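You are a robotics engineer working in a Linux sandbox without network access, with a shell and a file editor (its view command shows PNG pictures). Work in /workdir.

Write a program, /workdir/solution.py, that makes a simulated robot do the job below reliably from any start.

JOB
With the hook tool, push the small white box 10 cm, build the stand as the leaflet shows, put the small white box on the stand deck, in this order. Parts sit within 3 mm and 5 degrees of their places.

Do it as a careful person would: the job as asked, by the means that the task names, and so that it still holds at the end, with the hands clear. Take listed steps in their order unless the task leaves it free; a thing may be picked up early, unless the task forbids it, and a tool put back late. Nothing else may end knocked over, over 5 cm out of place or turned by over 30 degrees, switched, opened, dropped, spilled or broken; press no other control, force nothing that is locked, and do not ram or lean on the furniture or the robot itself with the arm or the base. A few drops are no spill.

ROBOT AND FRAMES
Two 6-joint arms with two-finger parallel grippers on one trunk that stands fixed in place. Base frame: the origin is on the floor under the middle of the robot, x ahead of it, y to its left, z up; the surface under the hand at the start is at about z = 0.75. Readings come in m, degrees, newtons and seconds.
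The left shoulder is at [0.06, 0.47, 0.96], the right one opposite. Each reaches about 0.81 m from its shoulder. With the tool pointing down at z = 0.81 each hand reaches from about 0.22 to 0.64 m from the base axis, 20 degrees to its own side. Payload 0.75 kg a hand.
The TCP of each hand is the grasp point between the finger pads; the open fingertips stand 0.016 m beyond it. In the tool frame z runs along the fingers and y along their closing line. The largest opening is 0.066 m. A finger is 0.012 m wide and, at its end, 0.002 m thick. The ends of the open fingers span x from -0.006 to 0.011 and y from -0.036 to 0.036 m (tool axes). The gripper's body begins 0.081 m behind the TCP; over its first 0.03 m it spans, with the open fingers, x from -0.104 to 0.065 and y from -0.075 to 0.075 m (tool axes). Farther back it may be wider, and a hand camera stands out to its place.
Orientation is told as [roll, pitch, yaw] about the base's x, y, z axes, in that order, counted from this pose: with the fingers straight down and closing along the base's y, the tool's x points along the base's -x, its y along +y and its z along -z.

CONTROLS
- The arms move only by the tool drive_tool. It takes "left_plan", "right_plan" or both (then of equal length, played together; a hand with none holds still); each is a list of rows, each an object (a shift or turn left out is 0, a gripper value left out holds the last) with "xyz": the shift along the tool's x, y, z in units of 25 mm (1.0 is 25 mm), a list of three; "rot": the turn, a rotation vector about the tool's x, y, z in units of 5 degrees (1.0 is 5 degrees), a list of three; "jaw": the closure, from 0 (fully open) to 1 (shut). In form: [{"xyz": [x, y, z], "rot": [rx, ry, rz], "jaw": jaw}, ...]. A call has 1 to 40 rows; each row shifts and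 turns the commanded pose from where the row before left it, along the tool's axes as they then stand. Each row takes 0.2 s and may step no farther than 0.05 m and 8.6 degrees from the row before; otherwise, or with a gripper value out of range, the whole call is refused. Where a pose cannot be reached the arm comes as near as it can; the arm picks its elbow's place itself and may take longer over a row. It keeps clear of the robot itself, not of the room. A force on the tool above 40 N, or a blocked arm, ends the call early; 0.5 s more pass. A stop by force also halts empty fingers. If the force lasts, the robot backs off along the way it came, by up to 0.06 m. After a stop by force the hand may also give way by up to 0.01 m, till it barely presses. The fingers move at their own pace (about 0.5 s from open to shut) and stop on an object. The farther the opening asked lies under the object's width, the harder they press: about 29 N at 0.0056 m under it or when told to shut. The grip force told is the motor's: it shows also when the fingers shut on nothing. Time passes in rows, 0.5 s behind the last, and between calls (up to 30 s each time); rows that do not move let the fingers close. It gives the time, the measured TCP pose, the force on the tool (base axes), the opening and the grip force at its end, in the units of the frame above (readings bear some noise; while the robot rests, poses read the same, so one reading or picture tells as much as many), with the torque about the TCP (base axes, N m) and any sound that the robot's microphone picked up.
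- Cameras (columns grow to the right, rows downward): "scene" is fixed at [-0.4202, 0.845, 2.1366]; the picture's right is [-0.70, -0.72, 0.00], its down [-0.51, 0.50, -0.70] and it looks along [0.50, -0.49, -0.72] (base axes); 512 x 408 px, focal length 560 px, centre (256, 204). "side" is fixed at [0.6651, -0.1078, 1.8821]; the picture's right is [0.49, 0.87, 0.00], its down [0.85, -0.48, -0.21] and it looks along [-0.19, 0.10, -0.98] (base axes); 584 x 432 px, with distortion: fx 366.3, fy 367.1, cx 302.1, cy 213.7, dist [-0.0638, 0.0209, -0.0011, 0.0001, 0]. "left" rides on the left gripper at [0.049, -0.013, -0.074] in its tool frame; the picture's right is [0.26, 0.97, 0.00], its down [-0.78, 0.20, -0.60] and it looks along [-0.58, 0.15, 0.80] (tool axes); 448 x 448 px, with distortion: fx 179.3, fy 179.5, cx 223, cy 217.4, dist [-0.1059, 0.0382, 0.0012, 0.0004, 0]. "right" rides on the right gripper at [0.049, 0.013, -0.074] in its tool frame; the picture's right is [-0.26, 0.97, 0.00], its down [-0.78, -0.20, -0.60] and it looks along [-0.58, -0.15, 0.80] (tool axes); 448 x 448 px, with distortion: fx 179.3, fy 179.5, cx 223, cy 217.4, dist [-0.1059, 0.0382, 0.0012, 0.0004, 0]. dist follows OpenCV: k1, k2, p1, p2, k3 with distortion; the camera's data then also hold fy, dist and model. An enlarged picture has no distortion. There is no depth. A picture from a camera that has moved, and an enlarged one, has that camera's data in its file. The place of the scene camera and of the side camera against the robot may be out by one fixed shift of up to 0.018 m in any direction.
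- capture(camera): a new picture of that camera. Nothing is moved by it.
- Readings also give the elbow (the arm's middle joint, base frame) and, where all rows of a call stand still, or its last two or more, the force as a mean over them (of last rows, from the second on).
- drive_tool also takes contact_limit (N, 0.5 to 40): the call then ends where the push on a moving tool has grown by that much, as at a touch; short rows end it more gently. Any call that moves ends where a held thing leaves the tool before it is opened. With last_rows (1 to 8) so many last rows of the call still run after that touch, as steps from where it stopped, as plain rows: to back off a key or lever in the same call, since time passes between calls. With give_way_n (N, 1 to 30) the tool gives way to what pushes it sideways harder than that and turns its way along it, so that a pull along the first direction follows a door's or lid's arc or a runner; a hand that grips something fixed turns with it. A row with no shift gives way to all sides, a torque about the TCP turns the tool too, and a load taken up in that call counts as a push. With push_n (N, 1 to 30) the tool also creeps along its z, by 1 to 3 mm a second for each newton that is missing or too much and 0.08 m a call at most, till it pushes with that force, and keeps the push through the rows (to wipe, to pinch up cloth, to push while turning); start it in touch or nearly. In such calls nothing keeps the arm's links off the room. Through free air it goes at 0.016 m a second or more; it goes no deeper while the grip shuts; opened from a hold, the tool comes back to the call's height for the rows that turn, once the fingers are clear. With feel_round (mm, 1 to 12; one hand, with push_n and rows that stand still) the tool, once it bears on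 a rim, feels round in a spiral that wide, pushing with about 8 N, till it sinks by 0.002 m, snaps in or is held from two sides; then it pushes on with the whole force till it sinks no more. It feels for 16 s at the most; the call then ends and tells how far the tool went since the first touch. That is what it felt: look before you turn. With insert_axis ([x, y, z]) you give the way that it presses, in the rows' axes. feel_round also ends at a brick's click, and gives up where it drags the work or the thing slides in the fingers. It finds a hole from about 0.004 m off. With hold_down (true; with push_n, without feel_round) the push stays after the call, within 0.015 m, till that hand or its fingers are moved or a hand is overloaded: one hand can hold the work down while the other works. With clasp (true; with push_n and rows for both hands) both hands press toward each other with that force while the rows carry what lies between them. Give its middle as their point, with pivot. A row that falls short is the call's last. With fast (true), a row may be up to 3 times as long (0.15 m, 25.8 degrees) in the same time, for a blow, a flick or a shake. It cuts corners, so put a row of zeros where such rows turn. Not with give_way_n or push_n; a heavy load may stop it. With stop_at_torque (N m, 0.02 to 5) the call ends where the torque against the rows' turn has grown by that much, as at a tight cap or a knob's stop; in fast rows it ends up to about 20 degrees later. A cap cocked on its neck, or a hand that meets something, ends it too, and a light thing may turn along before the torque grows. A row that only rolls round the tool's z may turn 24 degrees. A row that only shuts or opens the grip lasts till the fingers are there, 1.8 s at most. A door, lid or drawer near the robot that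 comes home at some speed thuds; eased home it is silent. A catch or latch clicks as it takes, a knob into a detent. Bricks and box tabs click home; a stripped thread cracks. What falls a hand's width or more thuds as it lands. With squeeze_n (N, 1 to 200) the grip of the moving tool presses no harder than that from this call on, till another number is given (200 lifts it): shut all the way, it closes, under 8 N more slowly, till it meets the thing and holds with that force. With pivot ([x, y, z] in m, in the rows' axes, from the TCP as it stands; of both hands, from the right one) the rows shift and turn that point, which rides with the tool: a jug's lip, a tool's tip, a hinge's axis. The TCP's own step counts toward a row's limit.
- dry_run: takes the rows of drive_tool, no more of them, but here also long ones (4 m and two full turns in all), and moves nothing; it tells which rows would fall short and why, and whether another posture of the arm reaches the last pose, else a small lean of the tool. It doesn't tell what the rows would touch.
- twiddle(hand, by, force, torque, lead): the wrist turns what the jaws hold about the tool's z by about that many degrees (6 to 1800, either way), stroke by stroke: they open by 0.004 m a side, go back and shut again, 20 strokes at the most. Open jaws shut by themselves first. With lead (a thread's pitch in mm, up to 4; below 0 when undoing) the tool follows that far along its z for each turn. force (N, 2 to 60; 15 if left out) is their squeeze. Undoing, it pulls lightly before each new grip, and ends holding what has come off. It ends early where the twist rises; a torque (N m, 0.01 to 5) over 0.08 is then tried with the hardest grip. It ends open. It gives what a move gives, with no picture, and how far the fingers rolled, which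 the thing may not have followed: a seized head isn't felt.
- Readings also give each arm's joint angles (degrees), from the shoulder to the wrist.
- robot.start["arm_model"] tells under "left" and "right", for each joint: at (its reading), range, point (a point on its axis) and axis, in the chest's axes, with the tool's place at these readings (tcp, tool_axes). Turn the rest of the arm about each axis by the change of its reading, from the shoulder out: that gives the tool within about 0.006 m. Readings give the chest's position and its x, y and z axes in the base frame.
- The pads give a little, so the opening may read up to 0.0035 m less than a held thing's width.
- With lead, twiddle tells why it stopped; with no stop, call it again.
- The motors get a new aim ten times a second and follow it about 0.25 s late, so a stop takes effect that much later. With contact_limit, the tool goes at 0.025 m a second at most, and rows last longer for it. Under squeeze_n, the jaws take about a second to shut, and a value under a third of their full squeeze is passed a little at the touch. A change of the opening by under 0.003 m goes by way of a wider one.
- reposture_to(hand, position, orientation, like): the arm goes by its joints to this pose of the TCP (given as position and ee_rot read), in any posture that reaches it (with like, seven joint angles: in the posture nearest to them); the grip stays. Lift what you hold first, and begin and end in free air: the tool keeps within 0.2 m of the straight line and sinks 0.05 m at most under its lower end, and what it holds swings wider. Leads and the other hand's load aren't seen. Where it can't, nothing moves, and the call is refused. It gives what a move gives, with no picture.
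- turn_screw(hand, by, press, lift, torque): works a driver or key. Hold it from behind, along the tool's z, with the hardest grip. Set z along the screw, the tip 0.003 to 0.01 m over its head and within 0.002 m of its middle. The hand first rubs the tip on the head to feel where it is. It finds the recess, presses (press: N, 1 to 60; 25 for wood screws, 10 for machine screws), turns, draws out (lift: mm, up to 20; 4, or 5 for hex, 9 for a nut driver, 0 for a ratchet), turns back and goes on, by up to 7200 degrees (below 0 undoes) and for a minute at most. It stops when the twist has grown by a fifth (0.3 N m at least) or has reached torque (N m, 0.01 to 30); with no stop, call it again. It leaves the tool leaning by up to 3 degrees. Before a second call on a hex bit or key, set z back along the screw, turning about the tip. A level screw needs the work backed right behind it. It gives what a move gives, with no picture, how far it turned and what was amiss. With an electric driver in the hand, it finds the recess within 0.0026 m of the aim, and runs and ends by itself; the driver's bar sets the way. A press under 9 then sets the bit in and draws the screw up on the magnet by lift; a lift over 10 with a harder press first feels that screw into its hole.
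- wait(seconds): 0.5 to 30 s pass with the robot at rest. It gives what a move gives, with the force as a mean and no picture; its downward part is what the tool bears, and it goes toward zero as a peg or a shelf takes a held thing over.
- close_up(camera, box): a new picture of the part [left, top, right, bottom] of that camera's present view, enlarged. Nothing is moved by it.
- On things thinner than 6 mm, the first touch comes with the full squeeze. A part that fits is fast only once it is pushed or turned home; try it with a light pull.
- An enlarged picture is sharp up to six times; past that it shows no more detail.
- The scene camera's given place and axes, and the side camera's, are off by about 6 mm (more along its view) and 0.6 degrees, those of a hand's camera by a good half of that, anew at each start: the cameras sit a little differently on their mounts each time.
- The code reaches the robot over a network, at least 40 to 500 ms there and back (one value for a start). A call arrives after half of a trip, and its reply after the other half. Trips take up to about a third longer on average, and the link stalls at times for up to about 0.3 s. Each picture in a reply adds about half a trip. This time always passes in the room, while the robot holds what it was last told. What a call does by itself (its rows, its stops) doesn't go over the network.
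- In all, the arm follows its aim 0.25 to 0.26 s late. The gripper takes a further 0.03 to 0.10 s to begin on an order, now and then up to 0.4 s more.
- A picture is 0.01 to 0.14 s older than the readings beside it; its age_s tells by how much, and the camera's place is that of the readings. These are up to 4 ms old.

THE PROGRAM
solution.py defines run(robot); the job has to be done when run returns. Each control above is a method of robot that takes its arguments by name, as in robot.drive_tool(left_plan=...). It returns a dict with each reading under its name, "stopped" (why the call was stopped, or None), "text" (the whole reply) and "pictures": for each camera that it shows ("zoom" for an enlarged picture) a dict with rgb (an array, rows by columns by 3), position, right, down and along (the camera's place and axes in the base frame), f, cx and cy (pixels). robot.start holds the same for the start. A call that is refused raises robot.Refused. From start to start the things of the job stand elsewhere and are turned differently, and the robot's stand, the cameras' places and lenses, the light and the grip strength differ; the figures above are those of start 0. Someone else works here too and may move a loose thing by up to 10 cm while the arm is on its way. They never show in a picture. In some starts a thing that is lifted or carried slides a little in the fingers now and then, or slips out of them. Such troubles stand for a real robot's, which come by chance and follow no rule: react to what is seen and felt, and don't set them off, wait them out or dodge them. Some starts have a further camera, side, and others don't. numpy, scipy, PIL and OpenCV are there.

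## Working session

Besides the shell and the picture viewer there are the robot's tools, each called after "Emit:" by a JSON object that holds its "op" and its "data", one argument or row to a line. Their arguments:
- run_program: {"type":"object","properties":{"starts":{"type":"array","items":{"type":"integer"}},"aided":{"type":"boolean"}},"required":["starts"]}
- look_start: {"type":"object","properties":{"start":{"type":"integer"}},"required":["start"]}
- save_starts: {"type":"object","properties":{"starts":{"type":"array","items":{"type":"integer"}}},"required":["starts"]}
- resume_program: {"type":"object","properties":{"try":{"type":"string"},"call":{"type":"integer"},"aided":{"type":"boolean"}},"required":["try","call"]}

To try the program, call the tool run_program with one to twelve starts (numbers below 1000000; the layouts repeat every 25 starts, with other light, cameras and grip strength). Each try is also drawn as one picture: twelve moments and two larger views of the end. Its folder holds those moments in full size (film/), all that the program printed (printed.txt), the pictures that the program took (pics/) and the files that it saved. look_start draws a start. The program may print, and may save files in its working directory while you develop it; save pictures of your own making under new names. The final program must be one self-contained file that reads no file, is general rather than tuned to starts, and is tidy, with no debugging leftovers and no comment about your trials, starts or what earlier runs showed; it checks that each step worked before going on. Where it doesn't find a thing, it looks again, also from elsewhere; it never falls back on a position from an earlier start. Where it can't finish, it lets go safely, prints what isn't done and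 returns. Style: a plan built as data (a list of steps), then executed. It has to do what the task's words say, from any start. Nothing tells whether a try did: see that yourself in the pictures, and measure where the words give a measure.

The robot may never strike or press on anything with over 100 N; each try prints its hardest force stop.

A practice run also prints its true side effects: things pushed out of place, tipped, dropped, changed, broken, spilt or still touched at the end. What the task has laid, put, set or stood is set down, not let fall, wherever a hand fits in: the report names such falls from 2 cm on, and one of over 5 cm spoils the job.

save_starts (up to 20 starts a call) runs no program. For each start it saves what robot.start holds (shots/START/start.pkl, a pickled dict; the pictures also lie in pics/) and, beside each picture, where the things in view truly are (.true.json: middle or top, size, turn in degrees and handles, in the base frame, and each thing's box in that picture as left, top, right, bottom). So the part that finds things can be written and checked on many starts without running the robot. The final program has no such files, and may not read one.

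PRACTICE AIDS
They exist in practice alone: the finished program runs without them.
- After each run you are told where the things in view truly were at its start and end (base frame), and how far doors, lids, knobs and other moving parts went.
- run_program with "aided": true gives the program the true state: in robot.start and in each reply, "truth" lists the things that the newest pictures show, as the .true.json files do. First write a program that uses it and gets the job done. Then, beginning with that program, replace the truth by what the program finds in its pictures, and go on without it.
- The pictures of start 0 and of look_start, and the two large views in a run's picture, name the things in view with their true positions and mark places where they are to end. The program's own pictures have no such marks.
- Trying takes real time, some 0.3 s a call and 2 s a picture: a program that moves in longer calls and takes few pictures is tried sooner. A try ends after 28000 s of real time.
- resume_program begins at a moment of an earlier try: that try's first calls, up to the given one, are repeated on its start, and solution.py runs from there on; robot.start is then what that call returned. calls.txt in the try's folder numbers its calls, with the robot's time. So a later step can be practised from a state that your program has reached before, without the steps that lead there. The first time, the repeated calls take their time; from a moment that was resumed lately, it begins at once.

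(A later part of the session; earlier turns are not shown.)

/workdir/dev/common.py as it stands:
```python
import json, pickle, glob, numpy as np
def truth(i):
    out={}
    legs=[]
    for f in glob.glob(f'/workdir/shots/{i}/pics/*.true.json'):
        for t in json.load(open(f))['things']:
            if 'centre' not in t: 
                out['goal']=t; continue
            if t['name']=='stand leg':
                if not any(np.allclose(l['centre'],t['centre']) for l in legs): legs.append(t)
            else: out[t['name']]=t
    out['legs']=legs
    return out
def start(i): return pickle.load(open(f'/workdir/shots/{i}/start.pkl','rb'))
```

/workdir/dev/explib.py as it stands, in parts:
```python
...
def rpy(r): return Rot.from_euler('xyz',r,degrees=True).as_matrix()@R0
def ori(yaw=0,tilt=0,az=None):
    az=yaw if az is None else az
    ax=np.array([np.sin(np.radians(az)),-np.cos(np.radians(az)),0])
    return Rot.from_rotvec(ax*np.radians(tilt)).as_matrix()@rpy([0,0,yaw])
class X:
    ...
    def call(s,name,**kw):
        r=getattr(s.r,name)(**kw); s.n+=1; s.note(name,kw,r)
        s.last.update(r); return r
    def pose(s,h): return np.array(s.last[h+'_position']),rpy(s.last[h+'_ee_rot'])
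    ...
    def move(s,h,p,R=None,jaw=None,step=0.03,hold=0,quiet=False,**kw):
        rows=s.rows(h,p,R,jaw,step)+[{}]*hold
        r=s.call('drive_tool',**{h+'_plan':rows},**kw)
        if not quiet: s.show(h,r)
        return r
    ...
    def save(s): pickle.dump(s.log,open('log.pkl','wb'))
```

View /tmp/a.png

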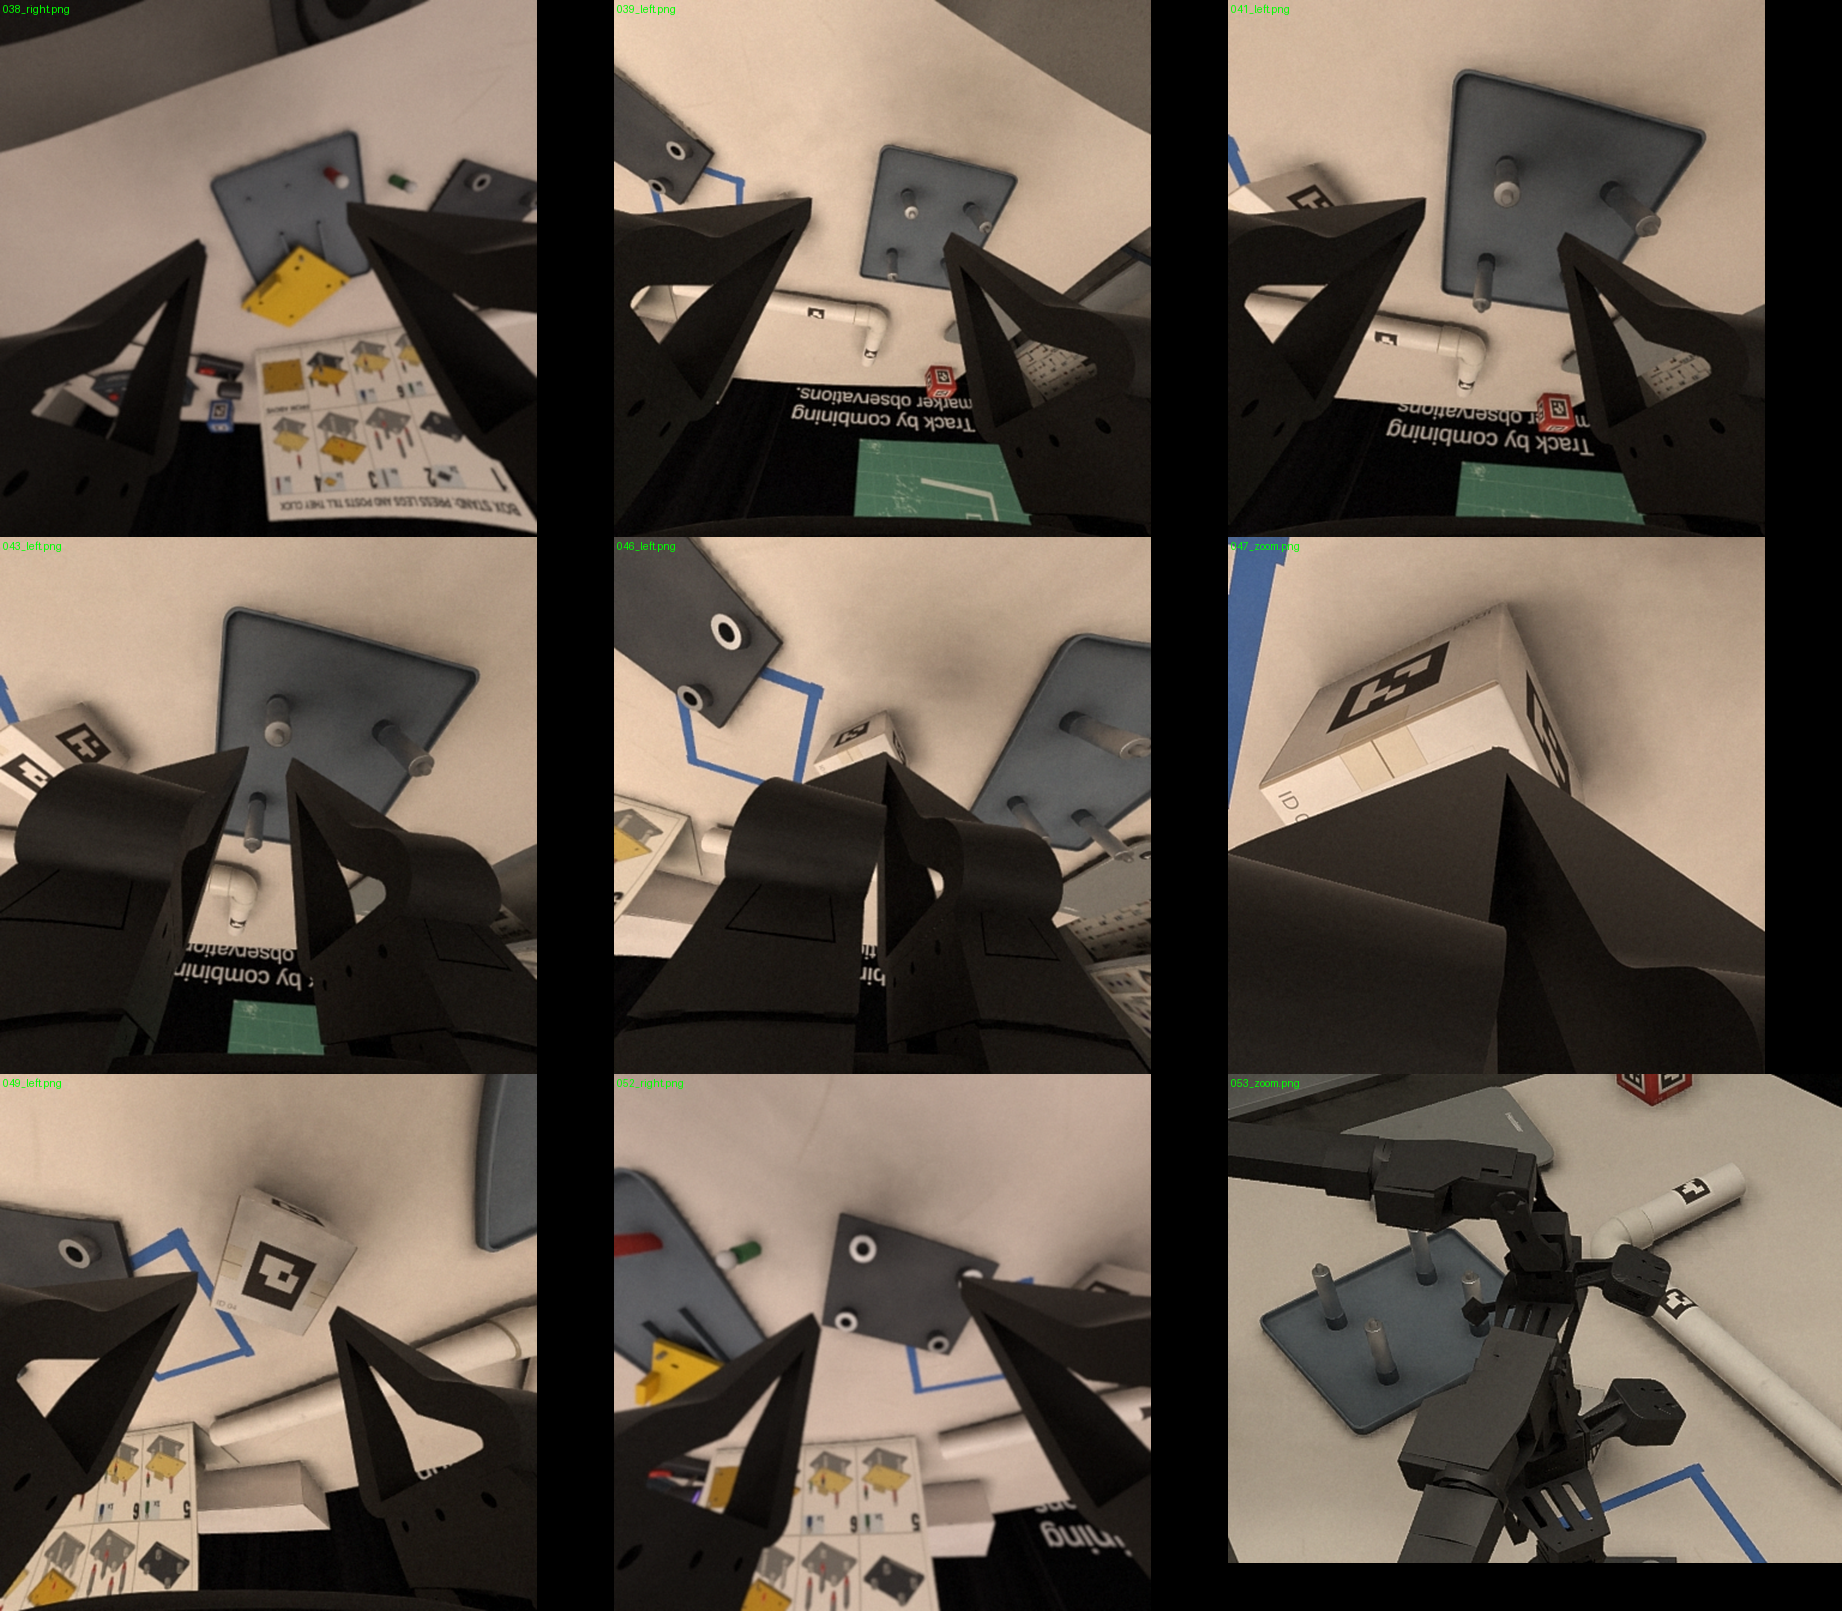

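```bash
cd /workdir; python3 - <<'E'
import sys; sys.path.insert(0,'/workdir/dev')
from common import *
from explib import *
np.set_printoptions(precision=4,suppress=True,linewidth=200)
for i in range(0,30):
    s=start(i); o=[]
    for h in('left',):
        m=s['arm_model'][h]; P=np.array(m['point'])
        p=s['pictures'][h]; R=rpy(s[h+'_ee_rot'])
        o+=[P[1],np.array([np.linalg.norm(P[3]-P[1]),np.linalg.norm(P[5]-P[3]),np.linalg.norm(m['tcp']-P[5])]),R.T@(p['position']-s[h+'_position']),R.T@p['along'],p['f'],p['cx'],p['rgb'].shape[0]]
    if i<8: print(i,s['chest position'],*o)
    else: print(i,'side' in s['pictures'],s['pictures']['scene']['position'],s['pictures']['scene']['f'],s['pictures'].get('side',{}).get('position'),s['left_position'],s['right_position'],s['left_ee_rot'][2])
for i in range(25):
    t=truth(i)
    print(i,t['leg tray']['centre'][:2],t['leg tray']['yaw'],[(l['centre'][2],l['tilt']) for l in t['legs']][:1],len(t['legs']),[(t[k]['centre'],t[k]['tilt']) if k in t else None for k in ['red marker post','green marker post','blue marker post']],t['deck tray']['centre'][:2])
E
```

```text
0 [0.0001, 0.0, 0.96] [0.06 0.47 0.  ] [0.3059 0.2999 0.1998] [ 0.0475 -0.0135 -0.074 ] [-0.576   0.1519  0.8033] 179.3 223.0 448
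1 [-0.0, -0.0, 0.96] [0.06 0.47 0.  ] [0.3058 0.2999 0.1998] [ 0.0493 -0.0123 -0.0738] [-0.5776  0.1536  0.8017] 179.3 223.0 448
2 [0.0, 0.0001, 0.96] [0.06 0.47 0.  ] [0.3058 0.3    0.1997] [ 0.0491 -0.012  -0.0739] [-0.5776  0.1516  0.8021] 179.3 223.0 448
3 [-0.0, -0.0002, 0.9601] [0.06 0.47 0.  ] [0.3058 0.3001 0.1998] [ 0.0483 -0.012  -0.074 ] [-0.5772  0.1544  0.8019] 179.3 223.0 448
4 [0.0001, 0.0, 0.96] [0.06 0.47 0.  ] [0.3059 0.3    0.1998] [ 0.0486 -0.0116 -0.0738] [-0.576   0.1527  0.803 ] 179.3 223.0 448
5 [-0.0001, -0.0002, 0.9599] [0.06 0.47 0.  ] [0.3058 0.3    0.1997] [ 0.0495 -0.0133 -0.0744] [-0.5747  0.1522  0.8041] 179.3 223.0 448
6 [-0.0001, -0.0001, 0.9602] [0.06 0.47 0.  ] [0.3059 0.3    0.1997] [ 0.0496 -0.0127 -0.074 ] [-0.5772  0.1521  0.8024] 179.3 223.0 448
7 [0.0, -0.0003, 0.9598] [0.06 0.47 0.  ] [0.3058 0.3    0.1997] [ 0.0478 -0.0128 -0.0739] [-0.5762  0.1534  0.8027] 179.3 223.0 448
8 True [-0.129  -0.8795  1.6447] 560.5 [0.6759 0.2025 1.8761] [0.3488, 0.2774, 0.9993] [0.3423, -0.0909, 1.0126] -0.1
9 True [ 0.2947 -0.7747  1.5061] 421.4 [ 0.6432 -0.2343  1.8311] [0.3158, 0.1614, 1.0884] [0.2816, -0.07, 1.0806] 0.0
10 True [ 1.0238 -0.4625  1.5027] 426.0 [ 0.1033 -0.9516  1.7107] [0.3477, 0.2313, 1.0066] [0.3396, -0.1013, 1.0398] -0.1
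11 True [ 0.2463 -0.5533  1.6883] 402.1 [ 0.6788 -0.1146  1.8653] [0.3454, 0.2366, 1.0864] [0.3955, -0.1349, 0.9645] -0.1
12 True [ 0.129  -0.4214  1.6692] 364.5 [0.5285 0.1253 1.8683] [0.3522, 0.2262, 1.0716] [0.2806, -0.0715, 0.9649] 0.0
13 True [-0.027   0.6254  2.0257] 497.3 [ 0.7487 -0.3417  2.1827] [0.3053, 0.1805, 1.081] [0.2771, -0.0845, 1.0575] 0.0
14 True [ 0.8185 -0.6478  1.5   ] 411.0 [-0.6995 -1.3259  2.2327] [0.4105, 0.2465, 1.0268] [0.3477, -0.0645, 0.9631] -0.1
15 True [ 0.9965 -0.5228  1.5161] 428.2 [-0.0382 -0.8916  1.7192] [0.3815, 0.4433, 1.0294] [0.3529, -0.0303, 1.0055] -0.1
16 True [ 0.7798 -0.6627  1.4882] 404.1 [-0.3044 -0.7185  1.6869] [0.3577, 0.2838, 1.0023] [0.348, -0.0631, 0.9996] 0.0
17 True [0.8644 0.8365 1.4008] 422.0 [ 0.1944 -0.069   1.829 ] [0.3993, 0.3375, 1.0023] [0.3528, -0.0249, 0.9845] -0.1
18 True [ 0.0354 -0.7279  1.8956] 486.3 [0.4697 0.2245 1.8602] [0.3605, 0.213, 1.0478] [0.2784, -0.0795, 0.964] 0.0
19 True [-0.2993  0.68    1.7748] 539.2 [0.7632 0.2003 1.8254] [0.3812, 0.2357, 1.0099] [0.28, -0.0747, 1.0674] 0.0
20 True [ 1.1557 -0.0878  1.6666] 415.5 [-0.3413  0.9392  2.1153] [0.3266, 0.1364, 1.0167] [0.281, -0.0735, 1.0905] -0.1
21 True [0.7716 0.7818 1.4822] 415.9 [ 0.0575 -0.1547  2.1648] [0.3468, 0.2341, 1.0433] [0.2821, -0.0653, 1.0495] 0.0
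22 True [ 0.1941 -0.5265  1.6834] 347.8 [0.594  0.0699 1.8788] [0.3508, 0.2827, 1.0493] [0.3434, -0.0843, 1.0002] 0.0
23 True [1.1672 0.108  1.5238] 394.4 [-0.1471 -0.8731  1.7413] [0.4195, 0.2948, 0.9884] [0.3468, -0.0727, 1.0002] -0.1
24 True [ 0.2448 -0.8357  1.5069] 468.6 [ 0.5911 -0.1669  1.8807] [0.2602, 0.1276, 1.0796] [0.2745, -0.095, 1.0859] -0.1
25 True [ 0.495  -0.6656  1.6541] 348.2 [ 0.0415 -1.1903  2.1165] [0.3247, 0.1421, 1.0234] [0.3213, -0.1497, 1.0119] -0.1
26 True [-0.1929  0.7066  1.8776] 534.7 [0.3772 0.1402 2.2492] [0.3892, 0.2285, 1.0397] [0.3385, -0.1036, 0.9862] 0.0
27 True [0.6061 0.8084 1.5063] 367.9 [0.0915 0.3304 2.1736] [0.2639, 0.1205, 1.0934] [0.2751, -0.0913, 1.0588] -0.1
28 True [ 0.1673 -0.8927  1.8739] 498.3 [ 0.1338 -0.2555  2.1927] [0.3117, 0.1687, 1.0466] [0.3367, -0.1094, 1.0418] -0.1
29 True [ 0.8782 -0.6504  1.4009] 435.2 [0.0346 0.1735 2.2058] [0.3228, 0.2669, 1.09] [0.3523, -0.0241, 0.9623] 0.0
0 [0.417, 0.367] -85.0 [(0.794, 0)] 4 [([0.347, -0.297, 0.787], 0), ([0.41, -0.167, 0.776], 0), ([0.378, -0.51, 0.77], 0)] [0.421, -0.358]
1 [0.388, 0.418] -113.0 [(0.794, 0)] 4 [([0.284, -0.284, 0.787], 0), ([0.216, -0.098, 0.776], 0), ([0.284, -0.173, 0.77], 0)] [0.353, -0.351]
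2 [0.359, 0.41] -83.0 [(0.794, 0)] 4 [([0.285, -0.286, 0.787], 0), ([0.313, -0.092, 0.776], 0), ([0.29, -0.346, 0.774], 0)] [0.365, -0.339]
3 [0.485, 0.416] -79.0 [(0.794, 0)] 4 [([0.381, -0.267, 0.787], 0), ([0.414, -0.172, 0.776], 0), ([0.451, -0.489, 0.77], 0)] [0.461, -0.322]
4 [0.375, 0.494] -88.0 [(0.794, 0)] 4 [([0.292, -0.143, 0.787], 0), ([0.218, 0.094, 0.776], 0), ([0.268, -0.384, 0.77], 0)] [0.358, -0.213]
5 [0.377, 0.406] -100.0 [(0.794, 0)] 4 [([0.299, -0.288, 0.787], 0), ([0.382, -0.36, 0.78], 0), ([0.326, -0.431, 0.774], 0)] [0.371, -0.35]
6 [0.416, 0.437] -84.0 [(0.794, 0)] 4 [([0.33, -0.309, 0.787], 0), ([0.43, -0.164, 0.776], 0), ([0.34, -0.167, 0.77], 0)] [0.417, -0.351]
7 [0.388, 0.41] -81.0 [(0.794, 0)] 4 [([0.304, -0.272, 0.787], 0), ([0.316, -0.097, 0.776], 0), ([0.243, -0.135, 0.77], 0)] [0.375, -0.336]
8 [0.36, 0.436] -92.0 [(0.794, 0)] 4 [([0.288, -0.306, 0.787], 0), ([0.319, -0.331, 0.78], 0), ([0.388, -0.159, 0.77], 0)] [0.363, -0.365]Traceback (most recent call last):
  File "<stdin>", line 15, in <module>
KeyError: 'deck tray'
```

```bash
cd /workdir; python3 - <<'E'
import sys; sys.path.insert(0,'/workdir/dev')
from common import *
import cv2
for i in range(9,25):
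    t=truth(i)
    print(i,t['leg tray']['centre'][:2],t['leg tray']['yaw'],len(t['legs']),[(t[k]['centre'],t[k]['tilt']) if k in t else None for k in ['red marker post','green marker post','blue marker post']])
# layout maps
S=420
def px(p): return (int((0.65-p[1])*S),int((0.98-p[0])*S))
def rect(im,c,sz,yaw,col,off=(0,0),th=1):
    a=np.radians(yaw);R=np.array([[np.cos(a),-np.sin(a)],[np.sin(a),np.cos(a)]])
    pts=[px(np.array(c[:2])+R@(np.array([sx*sz[0]/2,sy*sz[1]/2])+off)) for sx,sy in[(1,1),(1,-1),(-1,-1),(-1,1)]]
    if th<0: cv2.fillPoly(im,[np.array(pts)],col)
    else: cv2.polylines(im,[np.array(pts)],True,col,th,cv2.LINE_AA)
ims=[]
for i in range(24):
    t=truth(i); im=np.full((int(0.82*S),int(1.25*S),3),255,np.uint8)
    for s in(1,-1): cv2.circle(im,px((0.06,0.47*s)),int(0.59*S),(200,200,255),1)
    for k,col in [('leg tray',(150,100,50)),('deck tray',(150,100,50)),('hook tool',(180,180,180)),('small white box',(255,0,255)),('stand base',(0,0,0)),('stand deck',(0,180,220))]:
        if k in t: rect(im,t[k]['centre'],t[k]['size'],t[k]['yaw'],col)
    d=t['stand deck']; rect(im,d['centre'],(0.05,0.012),d['yaw'],(0,120,200),(0,0.056),-1)
    d=t['stand base']; rect(im,d['centre'],(0.05,0.012),d['yaw'],(0,120,200),(0,0.056),1)
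    d=t['hook tool']; rect(im,d['centre'],(0.463,0.04),d['yaw'],(120,120,120),(0,-0.085),-1); rect(im,d['centre'],(0.04,0.213),d['yaw'],(120,120,120),(-0.21,0),-1)
    for l in t['legs']: cv2.circle(im,px(l['centre']),4,(90,90,90),-1)
    for k,col in [('red',(0,0,255)),('green',(0,160,0)),('blue',(255,0,0))]:
        if k+' marker post' in t: cv2.circle(im,px(t[k+' marker post']['centre']),4,col,-1)
    cv2.putText(im,str(i),(5,20),0,0.7,(0,0,0),2); cv2.rectangle(im,(0,0),im.shape[1::-1],(0,0,0),1)
    ims.append(im)
cv2.imwrite('/tmp/a.png',cv2.resize(np.vstack([np.hstack(ims[r*4:r*4+4]) for r in range(6)]),None,fx=0.85,fy=0.85,interpolation=cv2.INTER_AREA))
out=[]
for h in('left','right'):
    out.append(np.mean([start(i)['pictures'][h]['rgb'].max(2)<50 for i in range(30)],0)*255)
cv2.imwrite('/tmp/b.png',np.hstack(out))
E
```

```text
9 [0.383, 0.324] -98.0 4 [([0.292, -0.345, 0.787], 0), ([0.248, -0.137, 0.776], 0), ([0.34, -0.168, 0.77], 0)]
10 [0.382, 0.419] -80.0 4 [([0.284, -0.3, 0.787], 0), ([0.31, -0.164, 0.776], 0), ([0.389, -0.154, 0.77], 0)]
11 [0.381, 0.407] -87.0 4 [([0.285, -0.31, 0.787], 0), ([0.376, -0.244, 0.776], 0), ([0.376, -0.186, 0.77], 0)]
12 [0.382, 0.417] -100.0 4 [([0.29, -0.27, 0.787], 0), ([0.303, -0.36, 0.78], 0), ([0.277, -0.197, 0.758], 90)]
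13 [0.359, 0.434] -91.0 4 [([0.292, -0.249, 0.787], 0), ([0.363, -0.263, 0.78], 0), ([0.275, -0.443, 0.77], 0)]
14 [0.377, 0.416] -84.0 4 [([0.318, -0.26, 0.787], 0), ([0.21, -0.074, 0.776], 0), ([0.236, -0.358, 0.77], 0)]
15 [0.373, 0.435] -98.0 4 [([0.289, -0.268, 0.787], 0), ([0.369, -0.029, 0.776], 0), ([0.236, -0.063, 0.77], 0)]
16 [0.369, 0.484] -99.0 4 [([0.304, -0.187, 0.787], 0), ([0.373, -0.425, 0.776], 0), ([0.223, -0.39, 0.77], 0)]
17 [0.436, 0.474] -87.0 4 [([0.333, -0.247, 0.787], 0), ([0.403, -0.325, 0.78], 0), ([0.38, -0.276, 0.774], 0)]
18 [0.363, 0.435] -97.0 4 [([0.296, -0.283, 0.787], 0), ([0.384, -0.15, 0.776], 0), ([0.301, -0.424, 0.774], 0)]
19 [0.387, 0.406] -87.0 4 [([0.296, -0.293, 0.787], 0), ([0.299, -0.132, 0.776], 0), ([0.336, -0.179, 0.77], 0)]
20 [0.419, 0.359] -97.0 4 [([0.339, -0.308, 0.787], 0), ([0.361, -0.207, 0.776], 0), ([0.27, -0.517, 0.77], 0)]
21 [0.371, 0.391] -92.0 4 [([0.295, -0.284, 0.787], 0), ([0.354, -0.155, 0.776], 0), ([0.354, -0.304, 0.774], 0)]
22 [0.364, 0.393] -104.0 4 [([0.288, -0.334, 0.787], 0), ([0.34, -0.429, 0.78], 0), ([0.317, -0.187, 0.77], 0)]
23 [0.357, 0.339] -92.0 4 [([0.286, -0.398, 0.787], 0), ([0.33, -0.308, 0.776], 0), ([0.291, -0.264, 0.77], 0)]
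24 [0.382, 0.333] -95.0 4 [([0.288, -0.373, 0.787], 0), ([0.358, -0.255, 0.776], 0), ([0.282, -0.261, 0.77], 0)][ WARN:0@0.576] global loadsave.cpp:1063 imwrite_ Unsupported depth image for selected encoder is fallbacked to CV_8U.
```

View /tmp/a.png

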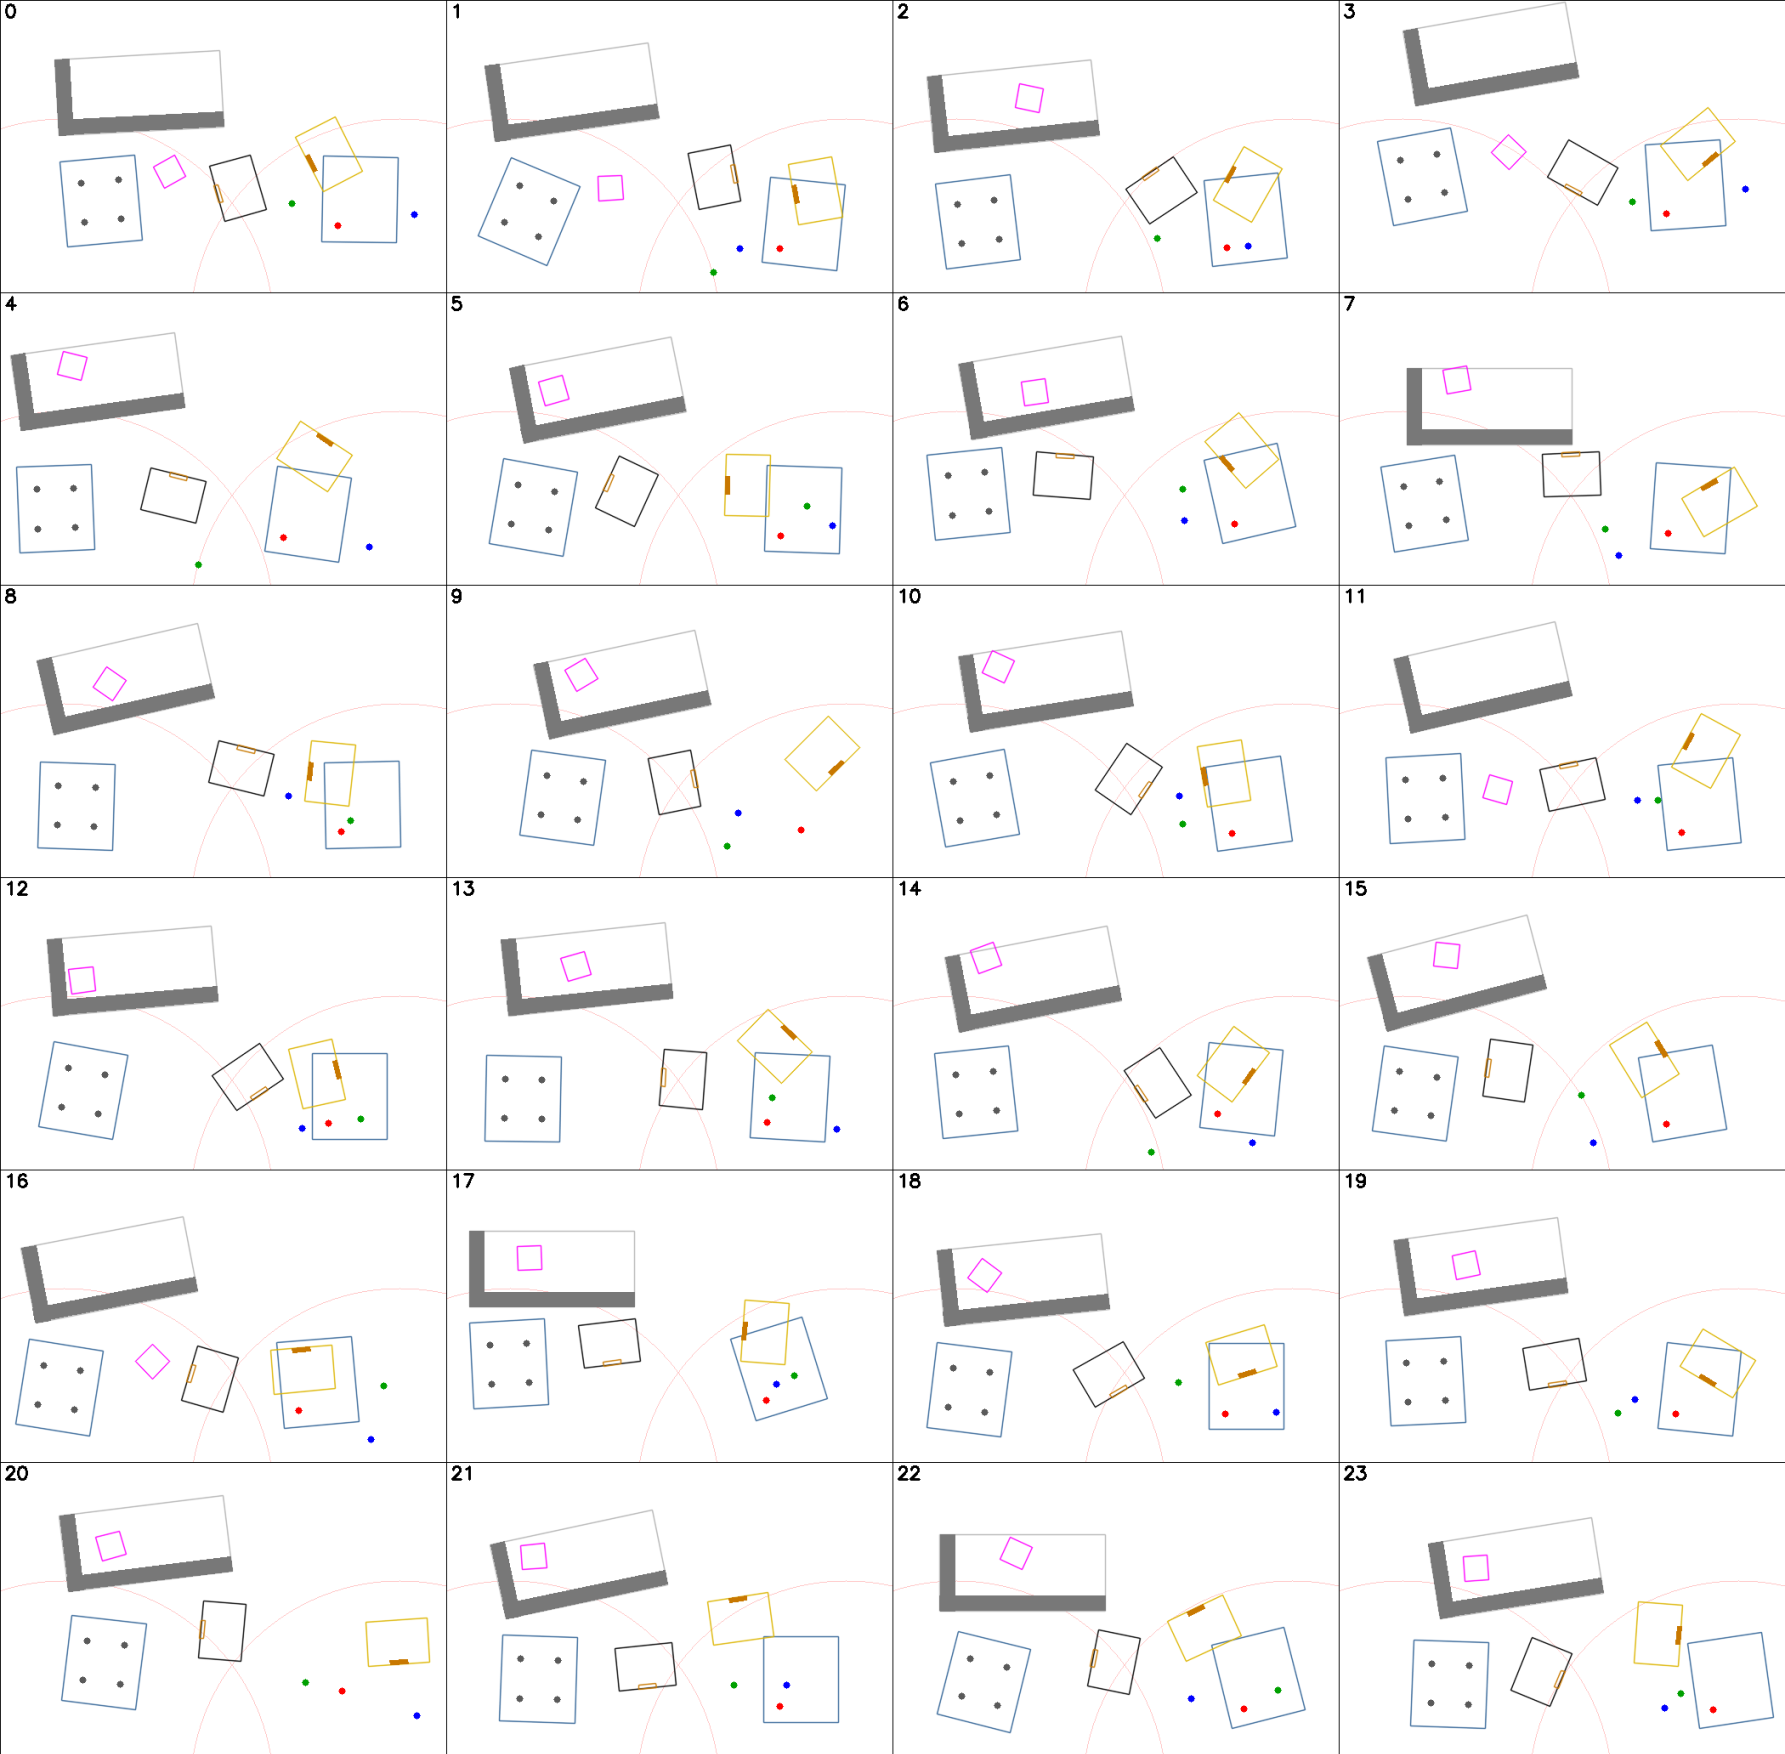

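View /tmp/b.png

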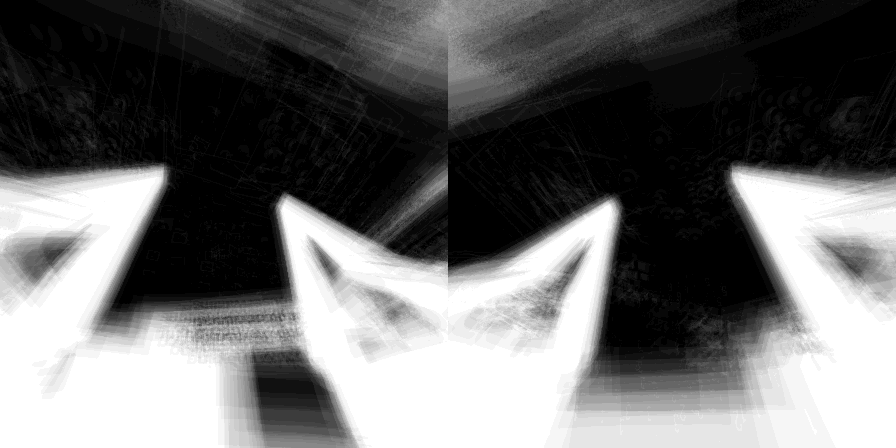

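```bash
cd /workdir; cat >> dev/explib.py <<'E'
def Rz(a): c,s=np.cos(a),np.sin(a); return np.array([[c,-s,0],[s,c,0],[0,0,1]])
def Ry(a): c,s=np.cos(a),np.sin(a); return np.array([[c,0,s],[0,1,0],[-s,0,c]])
SH={'left':np.array([0.06,0.47,0.96]),'right':np.array([0.06,-0.47,0.96])}
LU=np.hypot(0.06,0.3); AU=np.arctan2(0.06,0.3); LT=0.1998
def fk(h,q):
    A=Rz(q[0]); F=A@Ry(q[1]+q[2]); R=F@Rz(q[3])@Ry(q[4])@Rz(q[5])
    return SH[h]+A@Ry(q[1])@[0.06,0,0.3]+F[:,2]*0.3+R[:,2]*LT,R
def ik(h,p,R):
    w=np.array(p)-R[:,2]*LT-SH[h]; d=np.linalg.norm(w)
    q1=np.arctan2(w[1],w[0]); el=np.arctan2(np.hypot(w[0],w[1]),w[2])
    q2=el-np.arccos(np.clip((LU**2+d*d-0.09)/(2*LU*d),-1,1))-AU
    q3=np.arccos(np.clip((d*d-LU**2-0.09)/(2*LU*0.3),-1,1))+AU
    M=(Rz(q1)@Ry(q2+q3)).T@R
    return np.array([q1,q2,q3,np.arctan2(M[1,2],M[0,2]),np.arccos(M[2,2]),np.arctan2(M[2,1],-M[2,0])])
def jac(h,q):
    p,R=fk(h,q); J=np.zeros((6,6))
    for i in range(6):
        d=np.array(q,float); d[i]+=1e-6; p2,R2=fk(h,d)
        J[:3,i]=(p2-p)/1e-6; J[3:,i]=Rot.from_matrix(R2@R.T).as_rotvec()/1e-6
    return J
E
cat > dev/jlog.py <<'E'
import sys; sys.path.insert(0,'/workdir/dev')
from explib import *
np.set_printoptions(precision=2,suppress=True,linewidth=220,formatter={'float':lambda v:'%6.2f'%v})
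L=pickle.load(open(sys.argv[1]+'/log.pkl','rb'))
prev={}
for e in L:
    for h in('left','right'):
        if h+'_plan' in e['kw'] and e['name']=='drive_tool':
            r=e['r']; q=ik(h,r[h+'_position'],rpy(r[h+'_ee_rot'])); qc=ik(h,*e['cmd'][h])
            tau=jac(h,q).T@np.r_[r[h+'_ft_force'],r[h+'_moment']]
            print('%3d'%e['n'],h[0],'dq',np.degrees(q-prev.get(h,q)),'c-q',np.degrees(qc-q),'tau',tau); prev[h]=q
E
python3 dev/jlog.py runs/004_start3
```

```text
  1 l dq [  0.00   0.00   0.00   0.00   0.00   0.00] c-q [ -0.07  -1.31   0.19   0.36  -0.05  -0.04] tau [ -0.08   0.22  -4.87  -0.02  -3.27  -0.01]
  2 l dq [  0.19  -0.02   0.10   0.00  -0.08   0.09] c-q [ -0.25  -1.29   0.09   0.36   0.03  -0.13] tau [ -0.10   0.08  -3.90  -0.02  -2.52  -0.01]
  3 l dq [  0.01  -0.01  -0.00   0.00   0.02   0.01] c-q [ -0.27  -1.28   0.10   0.36   0.02  -0.14] tau [  0.25   0.57  -3.60   0.14  -2.58  -0.02]
  4 l dq [  0.00   0.00   0.00   0.00   0.00   0.00] c-q [ -0.20  -1.11  -0.12   0.36   0.07  -0.07] tau [ -0.31   0.74  -2.18  -0.13  -1.77  -0.04]
  5 l dq [  0.00  -0.01  -0.03   0.00   0.04  -0.00] c-q [ -0.13  -0.94  -0.30   0.36   0.08  -0.00] tau [ -0.22   1.45   0.17  -0.05  -0.54  -0.02]
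  6 l dq [  0.07  -0.02  -0.03  -0.04  -0.08   0.08] c-q [ -0.14  -0.75  -0.49   0.41   0.21  -0.01] tau [ -0.34   2.17   2.27  -0.11   0.38  -0.00]
  7 l dq [  0.01   0.02  -0.09   0.00   0.07   0.01] c-q [ -0.08  -0.60  -0.62   0.41   0.19   0.04] tau [  0.02   2.11   2.36   0.08   0.46  -0.02]
  8 l dq [  0.08  -0.04  -0.27   0.05  -0.01   0.07] c-q [ -0.10  -0.40  -0.57   0.36   0.25   0.03] tau [ -0.53   1.68   2.57  -0.23   0.80  -0.05]
  9 l dq [  0.06  -0.03  -0.17  -0.00  -0.02   0.06] c-q [ -0.09  -0.20  -0.62   0.36   0.32   0.04] tau [  0.05   1.55   2.82   0.06   0.89  -0.04]
 10 l dq [  0.09   0.04  -0.27  -0.05   0.09   0.10] c-q [ -0.12  -0.07  -0.57   0.41   0.28   0.01] tau [ -0.36   1.77   3.28  -0.06   1.06   0.00]
 11 l dq [  0.04  -0.05  -0.19  -0.00   0.01   0.04] c-q [ -0.09   0.14  -0.59   0.41   0.32   0.04] tau [ -0.37   1.72   3.50  -0.09   1.29  -0.02]
 12 l dq [  0.00  -0.01  -0.03   0.00   0.04  -0.00] c-q [ -0.16  -0.02  -0.35   0.41   0.23  -0.03] tau [  0.01   1.16   2.59   0.08   0.92   0.04]
 13 l dq [  0.01   0.01  -0.04   0.00   0.02   0.01] c-q [ -0.23  -0.20  -0.09   0.41   0.15  -0.10] tau [ -0.29   0.19  -0.33  -0.07  -0.33   0.01]
 14 l dq [  0.00   0.00   0.00   0.00   0.00   0.00] c-q [ -0.29  -0.37   0.13   0.41   0.10  -0.17] tau [  0.06   0.25  -1.18   0.11  -1.16   0.05]
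 15 l dq [ -0.10  -0.00   0.00  -0.00  -0.00  -0.10] c-q [ -0.26  -0.53   0.34   0.41   0.05  -0.13] tau [  0.08   0.08  -1.57   0.11  -1.30   0.05]
 16 l dq [  0.02  -0.01   0.27   0.00  -0.03   0.02] c-q [ -0.35  -0.69   0.29   0.41   0.04  -0.22] tau [ -0.02  -0.37  -3.66   0.06  -2.38   0.04]
 17 l dq [ -0.08  -0.03   0.13  -0.05  -0.02  -0.07] c-q [ -0.33  -0.83   0.38   0.45   0.00  -0.21] tau [  0.14  -0.37  -3.76   0.14  -2.36   0.06]
 18 l dq [ -0.03  -0.06   0.25   0.00   0.03  -0.02] c-q [ -0.37  -0.94   0.34   0.45  -0.08  -0.25] tau [  0.13  -0.09  -3.93   0.11  -2.59   0.04]
 19 l dq [ -0.13  -0.02   0.36   0.09  -0.07  -0.15] c-q [ -0.31  -1.08   0.19   0.36  -0.05  -0.18] tau [  0.04   0.39  -3.53   0.05  -2.49   0.03]
 20 l dq [  0.03   0.01   0.11  -0.09   0.06   0.04] c-q [ -0.40  -1.25   0.29   0.45  -0.16  -0.29] tau [  0.53   0.19  -4.39   0.33  -2.90   0.04]
 21 l dq [ -0.07  -0.15   0.15  -0.00  -0.01  -0.07] c-q [ -0.40  -1.27   0.35   0.45  -0.20  -0.28] tau [  0.36   0.01  -4.69   0.28  -3.05   0.06]
 22 l dq [ -0.13  -0.15   0.19  -0.00  -0.05  -0.03] c-q [ -0.34  -1.29   0.37   0.45  -0.20  -0.32] tau [  0.30  -0.03  -4.68   0.18  -3.05   0.05]
 23 l dq [ -0.04  -0.17   0.29  -0.00  -0.13  -0.04] c-q [ -0.37  -1.29   0.29   0.45  -0.12  -0.35] tau [ -0.13  -0.09  -4.68  -0.01  -2.89   0.04]
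 24 l dq [ -0.02  -0.06   0.04  -0.00   0.02  -0.02] c-q [ -0.35  -1.30  -0.05   0.46   0.23  -0.33] tau [  0.08   1.81  -1.15   0.13  -2.07   0.08]
 25 l dq [  0.02  -0.08  -0.06   0.05   0.27   0.01] c-q [ -0.37  -1.29  -0.30   0.41   0.33  -0.35] tau [  0.12   2.22   0.07   0.13  -1.43   0.04]
 26 l dq [ -0.03  -0.15  -0.07  -0.00   0.45  -0.03] c-q [ -0.34  -1.20  -0.54   0.41   0.26  -0.31] tau [ -0.05   3.07   1.76   0.05  -0.76   0.02]
 27 l dq [  0.01  -0.14  -0.21   0.00   0.35   0.00] c-q [ -0.34  -1.12  -0.64   0.41   0.28  -0.32] tau [  0.11   2.64   0.94   0.18  -1.10   0.06]
 28 l dq [ -0.01   0.04  -0.42   0.00   0.38  -0.01] c-q [ -0.34  -1.22  -0.53   0.41   0.27  -0.31] tau [  0.61   2.66   1.45   0.43  -0.76   0.03]
 29 l dq [  0.01  -0.03  -0.42  -0.04   0.32   0.01] c-q [ -0.35  -1.24  -0.42   0.45   0.32  -0.32] tau [  0.25   2.93   1.97   0.19  -0.53   0.02]
 30 l dq [ -0.02  -0.05  -0.25   0.05   0.43  -0.03] c-q [ -0.32  -1.25  -0.49   0.41   0.26  -0.29] tau [  0.56   2.77   1.40   0.37  -0.79   0.01]
 31 l dq [ -0.01  -0.10  -0.12   0.00   0.22  -0.01] c-q [ -0.32  -1.20  -0.69   0.41   0.41  -0.28] tau [  0.49   3.31   1.92   0.35  -0.76   0.02]
 32 r dq [  0.00   0.00   0.00   0.00   0.00   0.00] c-q [ -0.06  -0.83   0.19  -0.39  -0.28   0.13] tau [  0.29  -0.28  -4.43   0.10  -2.48  -0.01]
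 35 l dq [  9.57  10.31   9.58  -0.27 -22.18   9.75] c-q [  0.02   0.68   0.45   0.68  -0.32  -0.13] tau [ -0.15  -2.15  -1.82  -0.00  -0.09   0.02]
 37 l dq [  0.01   0.13   0.52  -0.00  -0.66   0.02] c-q [  0.00   0.55  -0.07   0.68   0.33  -0.15] tau [ -0.45  -1.26  -0.44  -0.11   0.35   0.02]
 39 l dq [-16.75  23.00 -42.65   0.15  19.99 -16.70] c-q [ -0.25   0.68  -0.40   0.54   0.20  -0.45] tau [  0.12   2.14   5.78   0.06   3.92   0.06]
 42 l dq [  2.76  14.74 -19.68   0.01   4.92  46.51] c-q [ -0.01   0.64  -0.46   0.53   0.32   0.04] tau [ -0.10   2.02   4.31  -0.01   3.60  -0.03]
 44 r dq [ 25.60  64.13 -83.55  -0.17  18.70  25.71] c-q [  0.05   0.73  -0.94  -0.22   0.01   0.13] tau [ -0.23   3.34   4.88  -0.14   4.56  -0.04]
```

```bash
cd /workdir; cat >> dev/explib.py <<'E'
def thing(r,name,k=0): return [t for t in r['truth'] if t['name']==name and 'centre' in t][k]
def mount(x,h):
    s=x.r.start; p=s['pictures'][h]; R=rpy(s[h+'_ee_rot'])
    return R.T@(p['position']-s[h+'_position']), R.T@np.array([p['right'],p['down'],p['along']]).T
def zoom(x,cam,P,rad):
    c=x.r.start['pictures'][cam]
    if cam in SH:
        t,C=mount(x,cam); p,R=x.pose(cam); t=p+R@t; C=R@C
    else: t=c['position']; C=np.array([c['right'],c['down'],c['along']]).T
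    v=C.T@(np.array(P)-t); u=v[:2]/v[2]; r2=u@u; k=c.get('dist',[0,0])
    uv=u*(1+k[0]*r2+k[1]*r2*r2)*c['f']+[c['cx'],c['cy']]; H,W=c['rgb'].shape[:2]
    w=min(c['f']*rad/v[2]*np.sqrt(1+r2),H/2-1)
    uv=np.clip(uv,w,[W-w,H-w])
    return x.call('close_up',camera=cam,box=[int(uv[0]-w),int(uv[1]-w),int(uv[0]+w),int(uv[1]+w)])
E
cat dev/explib.py - > solution.py <<'E'
def run(robot):
    x=X(robot); rng=np.random.default_rng(1)
    try:
        B=np.array(thing(robot.start,'stand base')['centre'])
        for h,s in(('left',1),('right',-1)): x.move(h,[0.32,0.42*s,1.05],ori(-10*s),quiet=True)
        for box in ('scene','side'): zoom(x,box,B,0.11)
        for h,s in(('left',1),('right',-1)):
            az=np.degrees(np.arctan2(*(B-SH[h])[1::-1]))
            t,C=mount(x,h)
            def view(yaw,tilt,d,dz=0):
                R=ori(az+yaw,tilt,az+dz); ray=R@np.array([-0.2,0.1,0.97])
                return B-ray*d-R@t,R
            x.move(h,*view(0,10,0.28),quiet=True)
            for yaw,tilt,d,dz in [(0,10,.28,0),(0,10,.2,0),(0,0,.2,0),(0,25,.2,0),(0,40,.25,0),(0,50,.33,0),(0,25,.32,0),(40,25,.22,0),(80,25,.22,0),(130,30,.22,0),(60,20,.26,0),(0,20,.22,0),(-40,25,.22,0),(-80,25,.22,0),(-130,30,.22,0),(-60,20,.26,0),(0,30,.24,50),(0,30,.24,-50),(30,40,.28,-40),(-30,40,.28,40),(0,20,.19,0)]:
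                p,R=view(yaw,tilt,d,dz); x.move(h,p,R,hold=3,quiet=True); zoom(x,h,B,0.125)
            if h=='left':
              for d in [(4,0,0),(8,0,0),(4,0,0),(0,0,0),(-4,0,0),(0,0,0),(0,4,0),(0,8,0),(0,4,0),(0,0,0),(0,-4,0),(0,0,0),(0,0,15),(0,0,30),(0,0,15),(0,0,0)]:
                x.move(h,p+Rz(np.radians(az))@np.array(d)/1e3,R,hold=3,quiet=True); zoom(x,h,B,0.125)
            x.move(h,[0.27,0.12*s,0.90],ori(0,10),hold=3,quiet=True)
            for jaw in(0,0.4,0.75,1):
                x.move(h,[0.27,0.12*s,0.90],jaw=jaw,hold=4); x.call('close_up',camera=h,box=[124,130,324,330])
            x.move(h,[0.32,0.42*s,1.05],ori(-10*s),jaw=0,quiet=True)
            x.call('close_up',camera=h,box=[0,0,448,448])
    finally: x.save()
E
```

```text
(no output)
```

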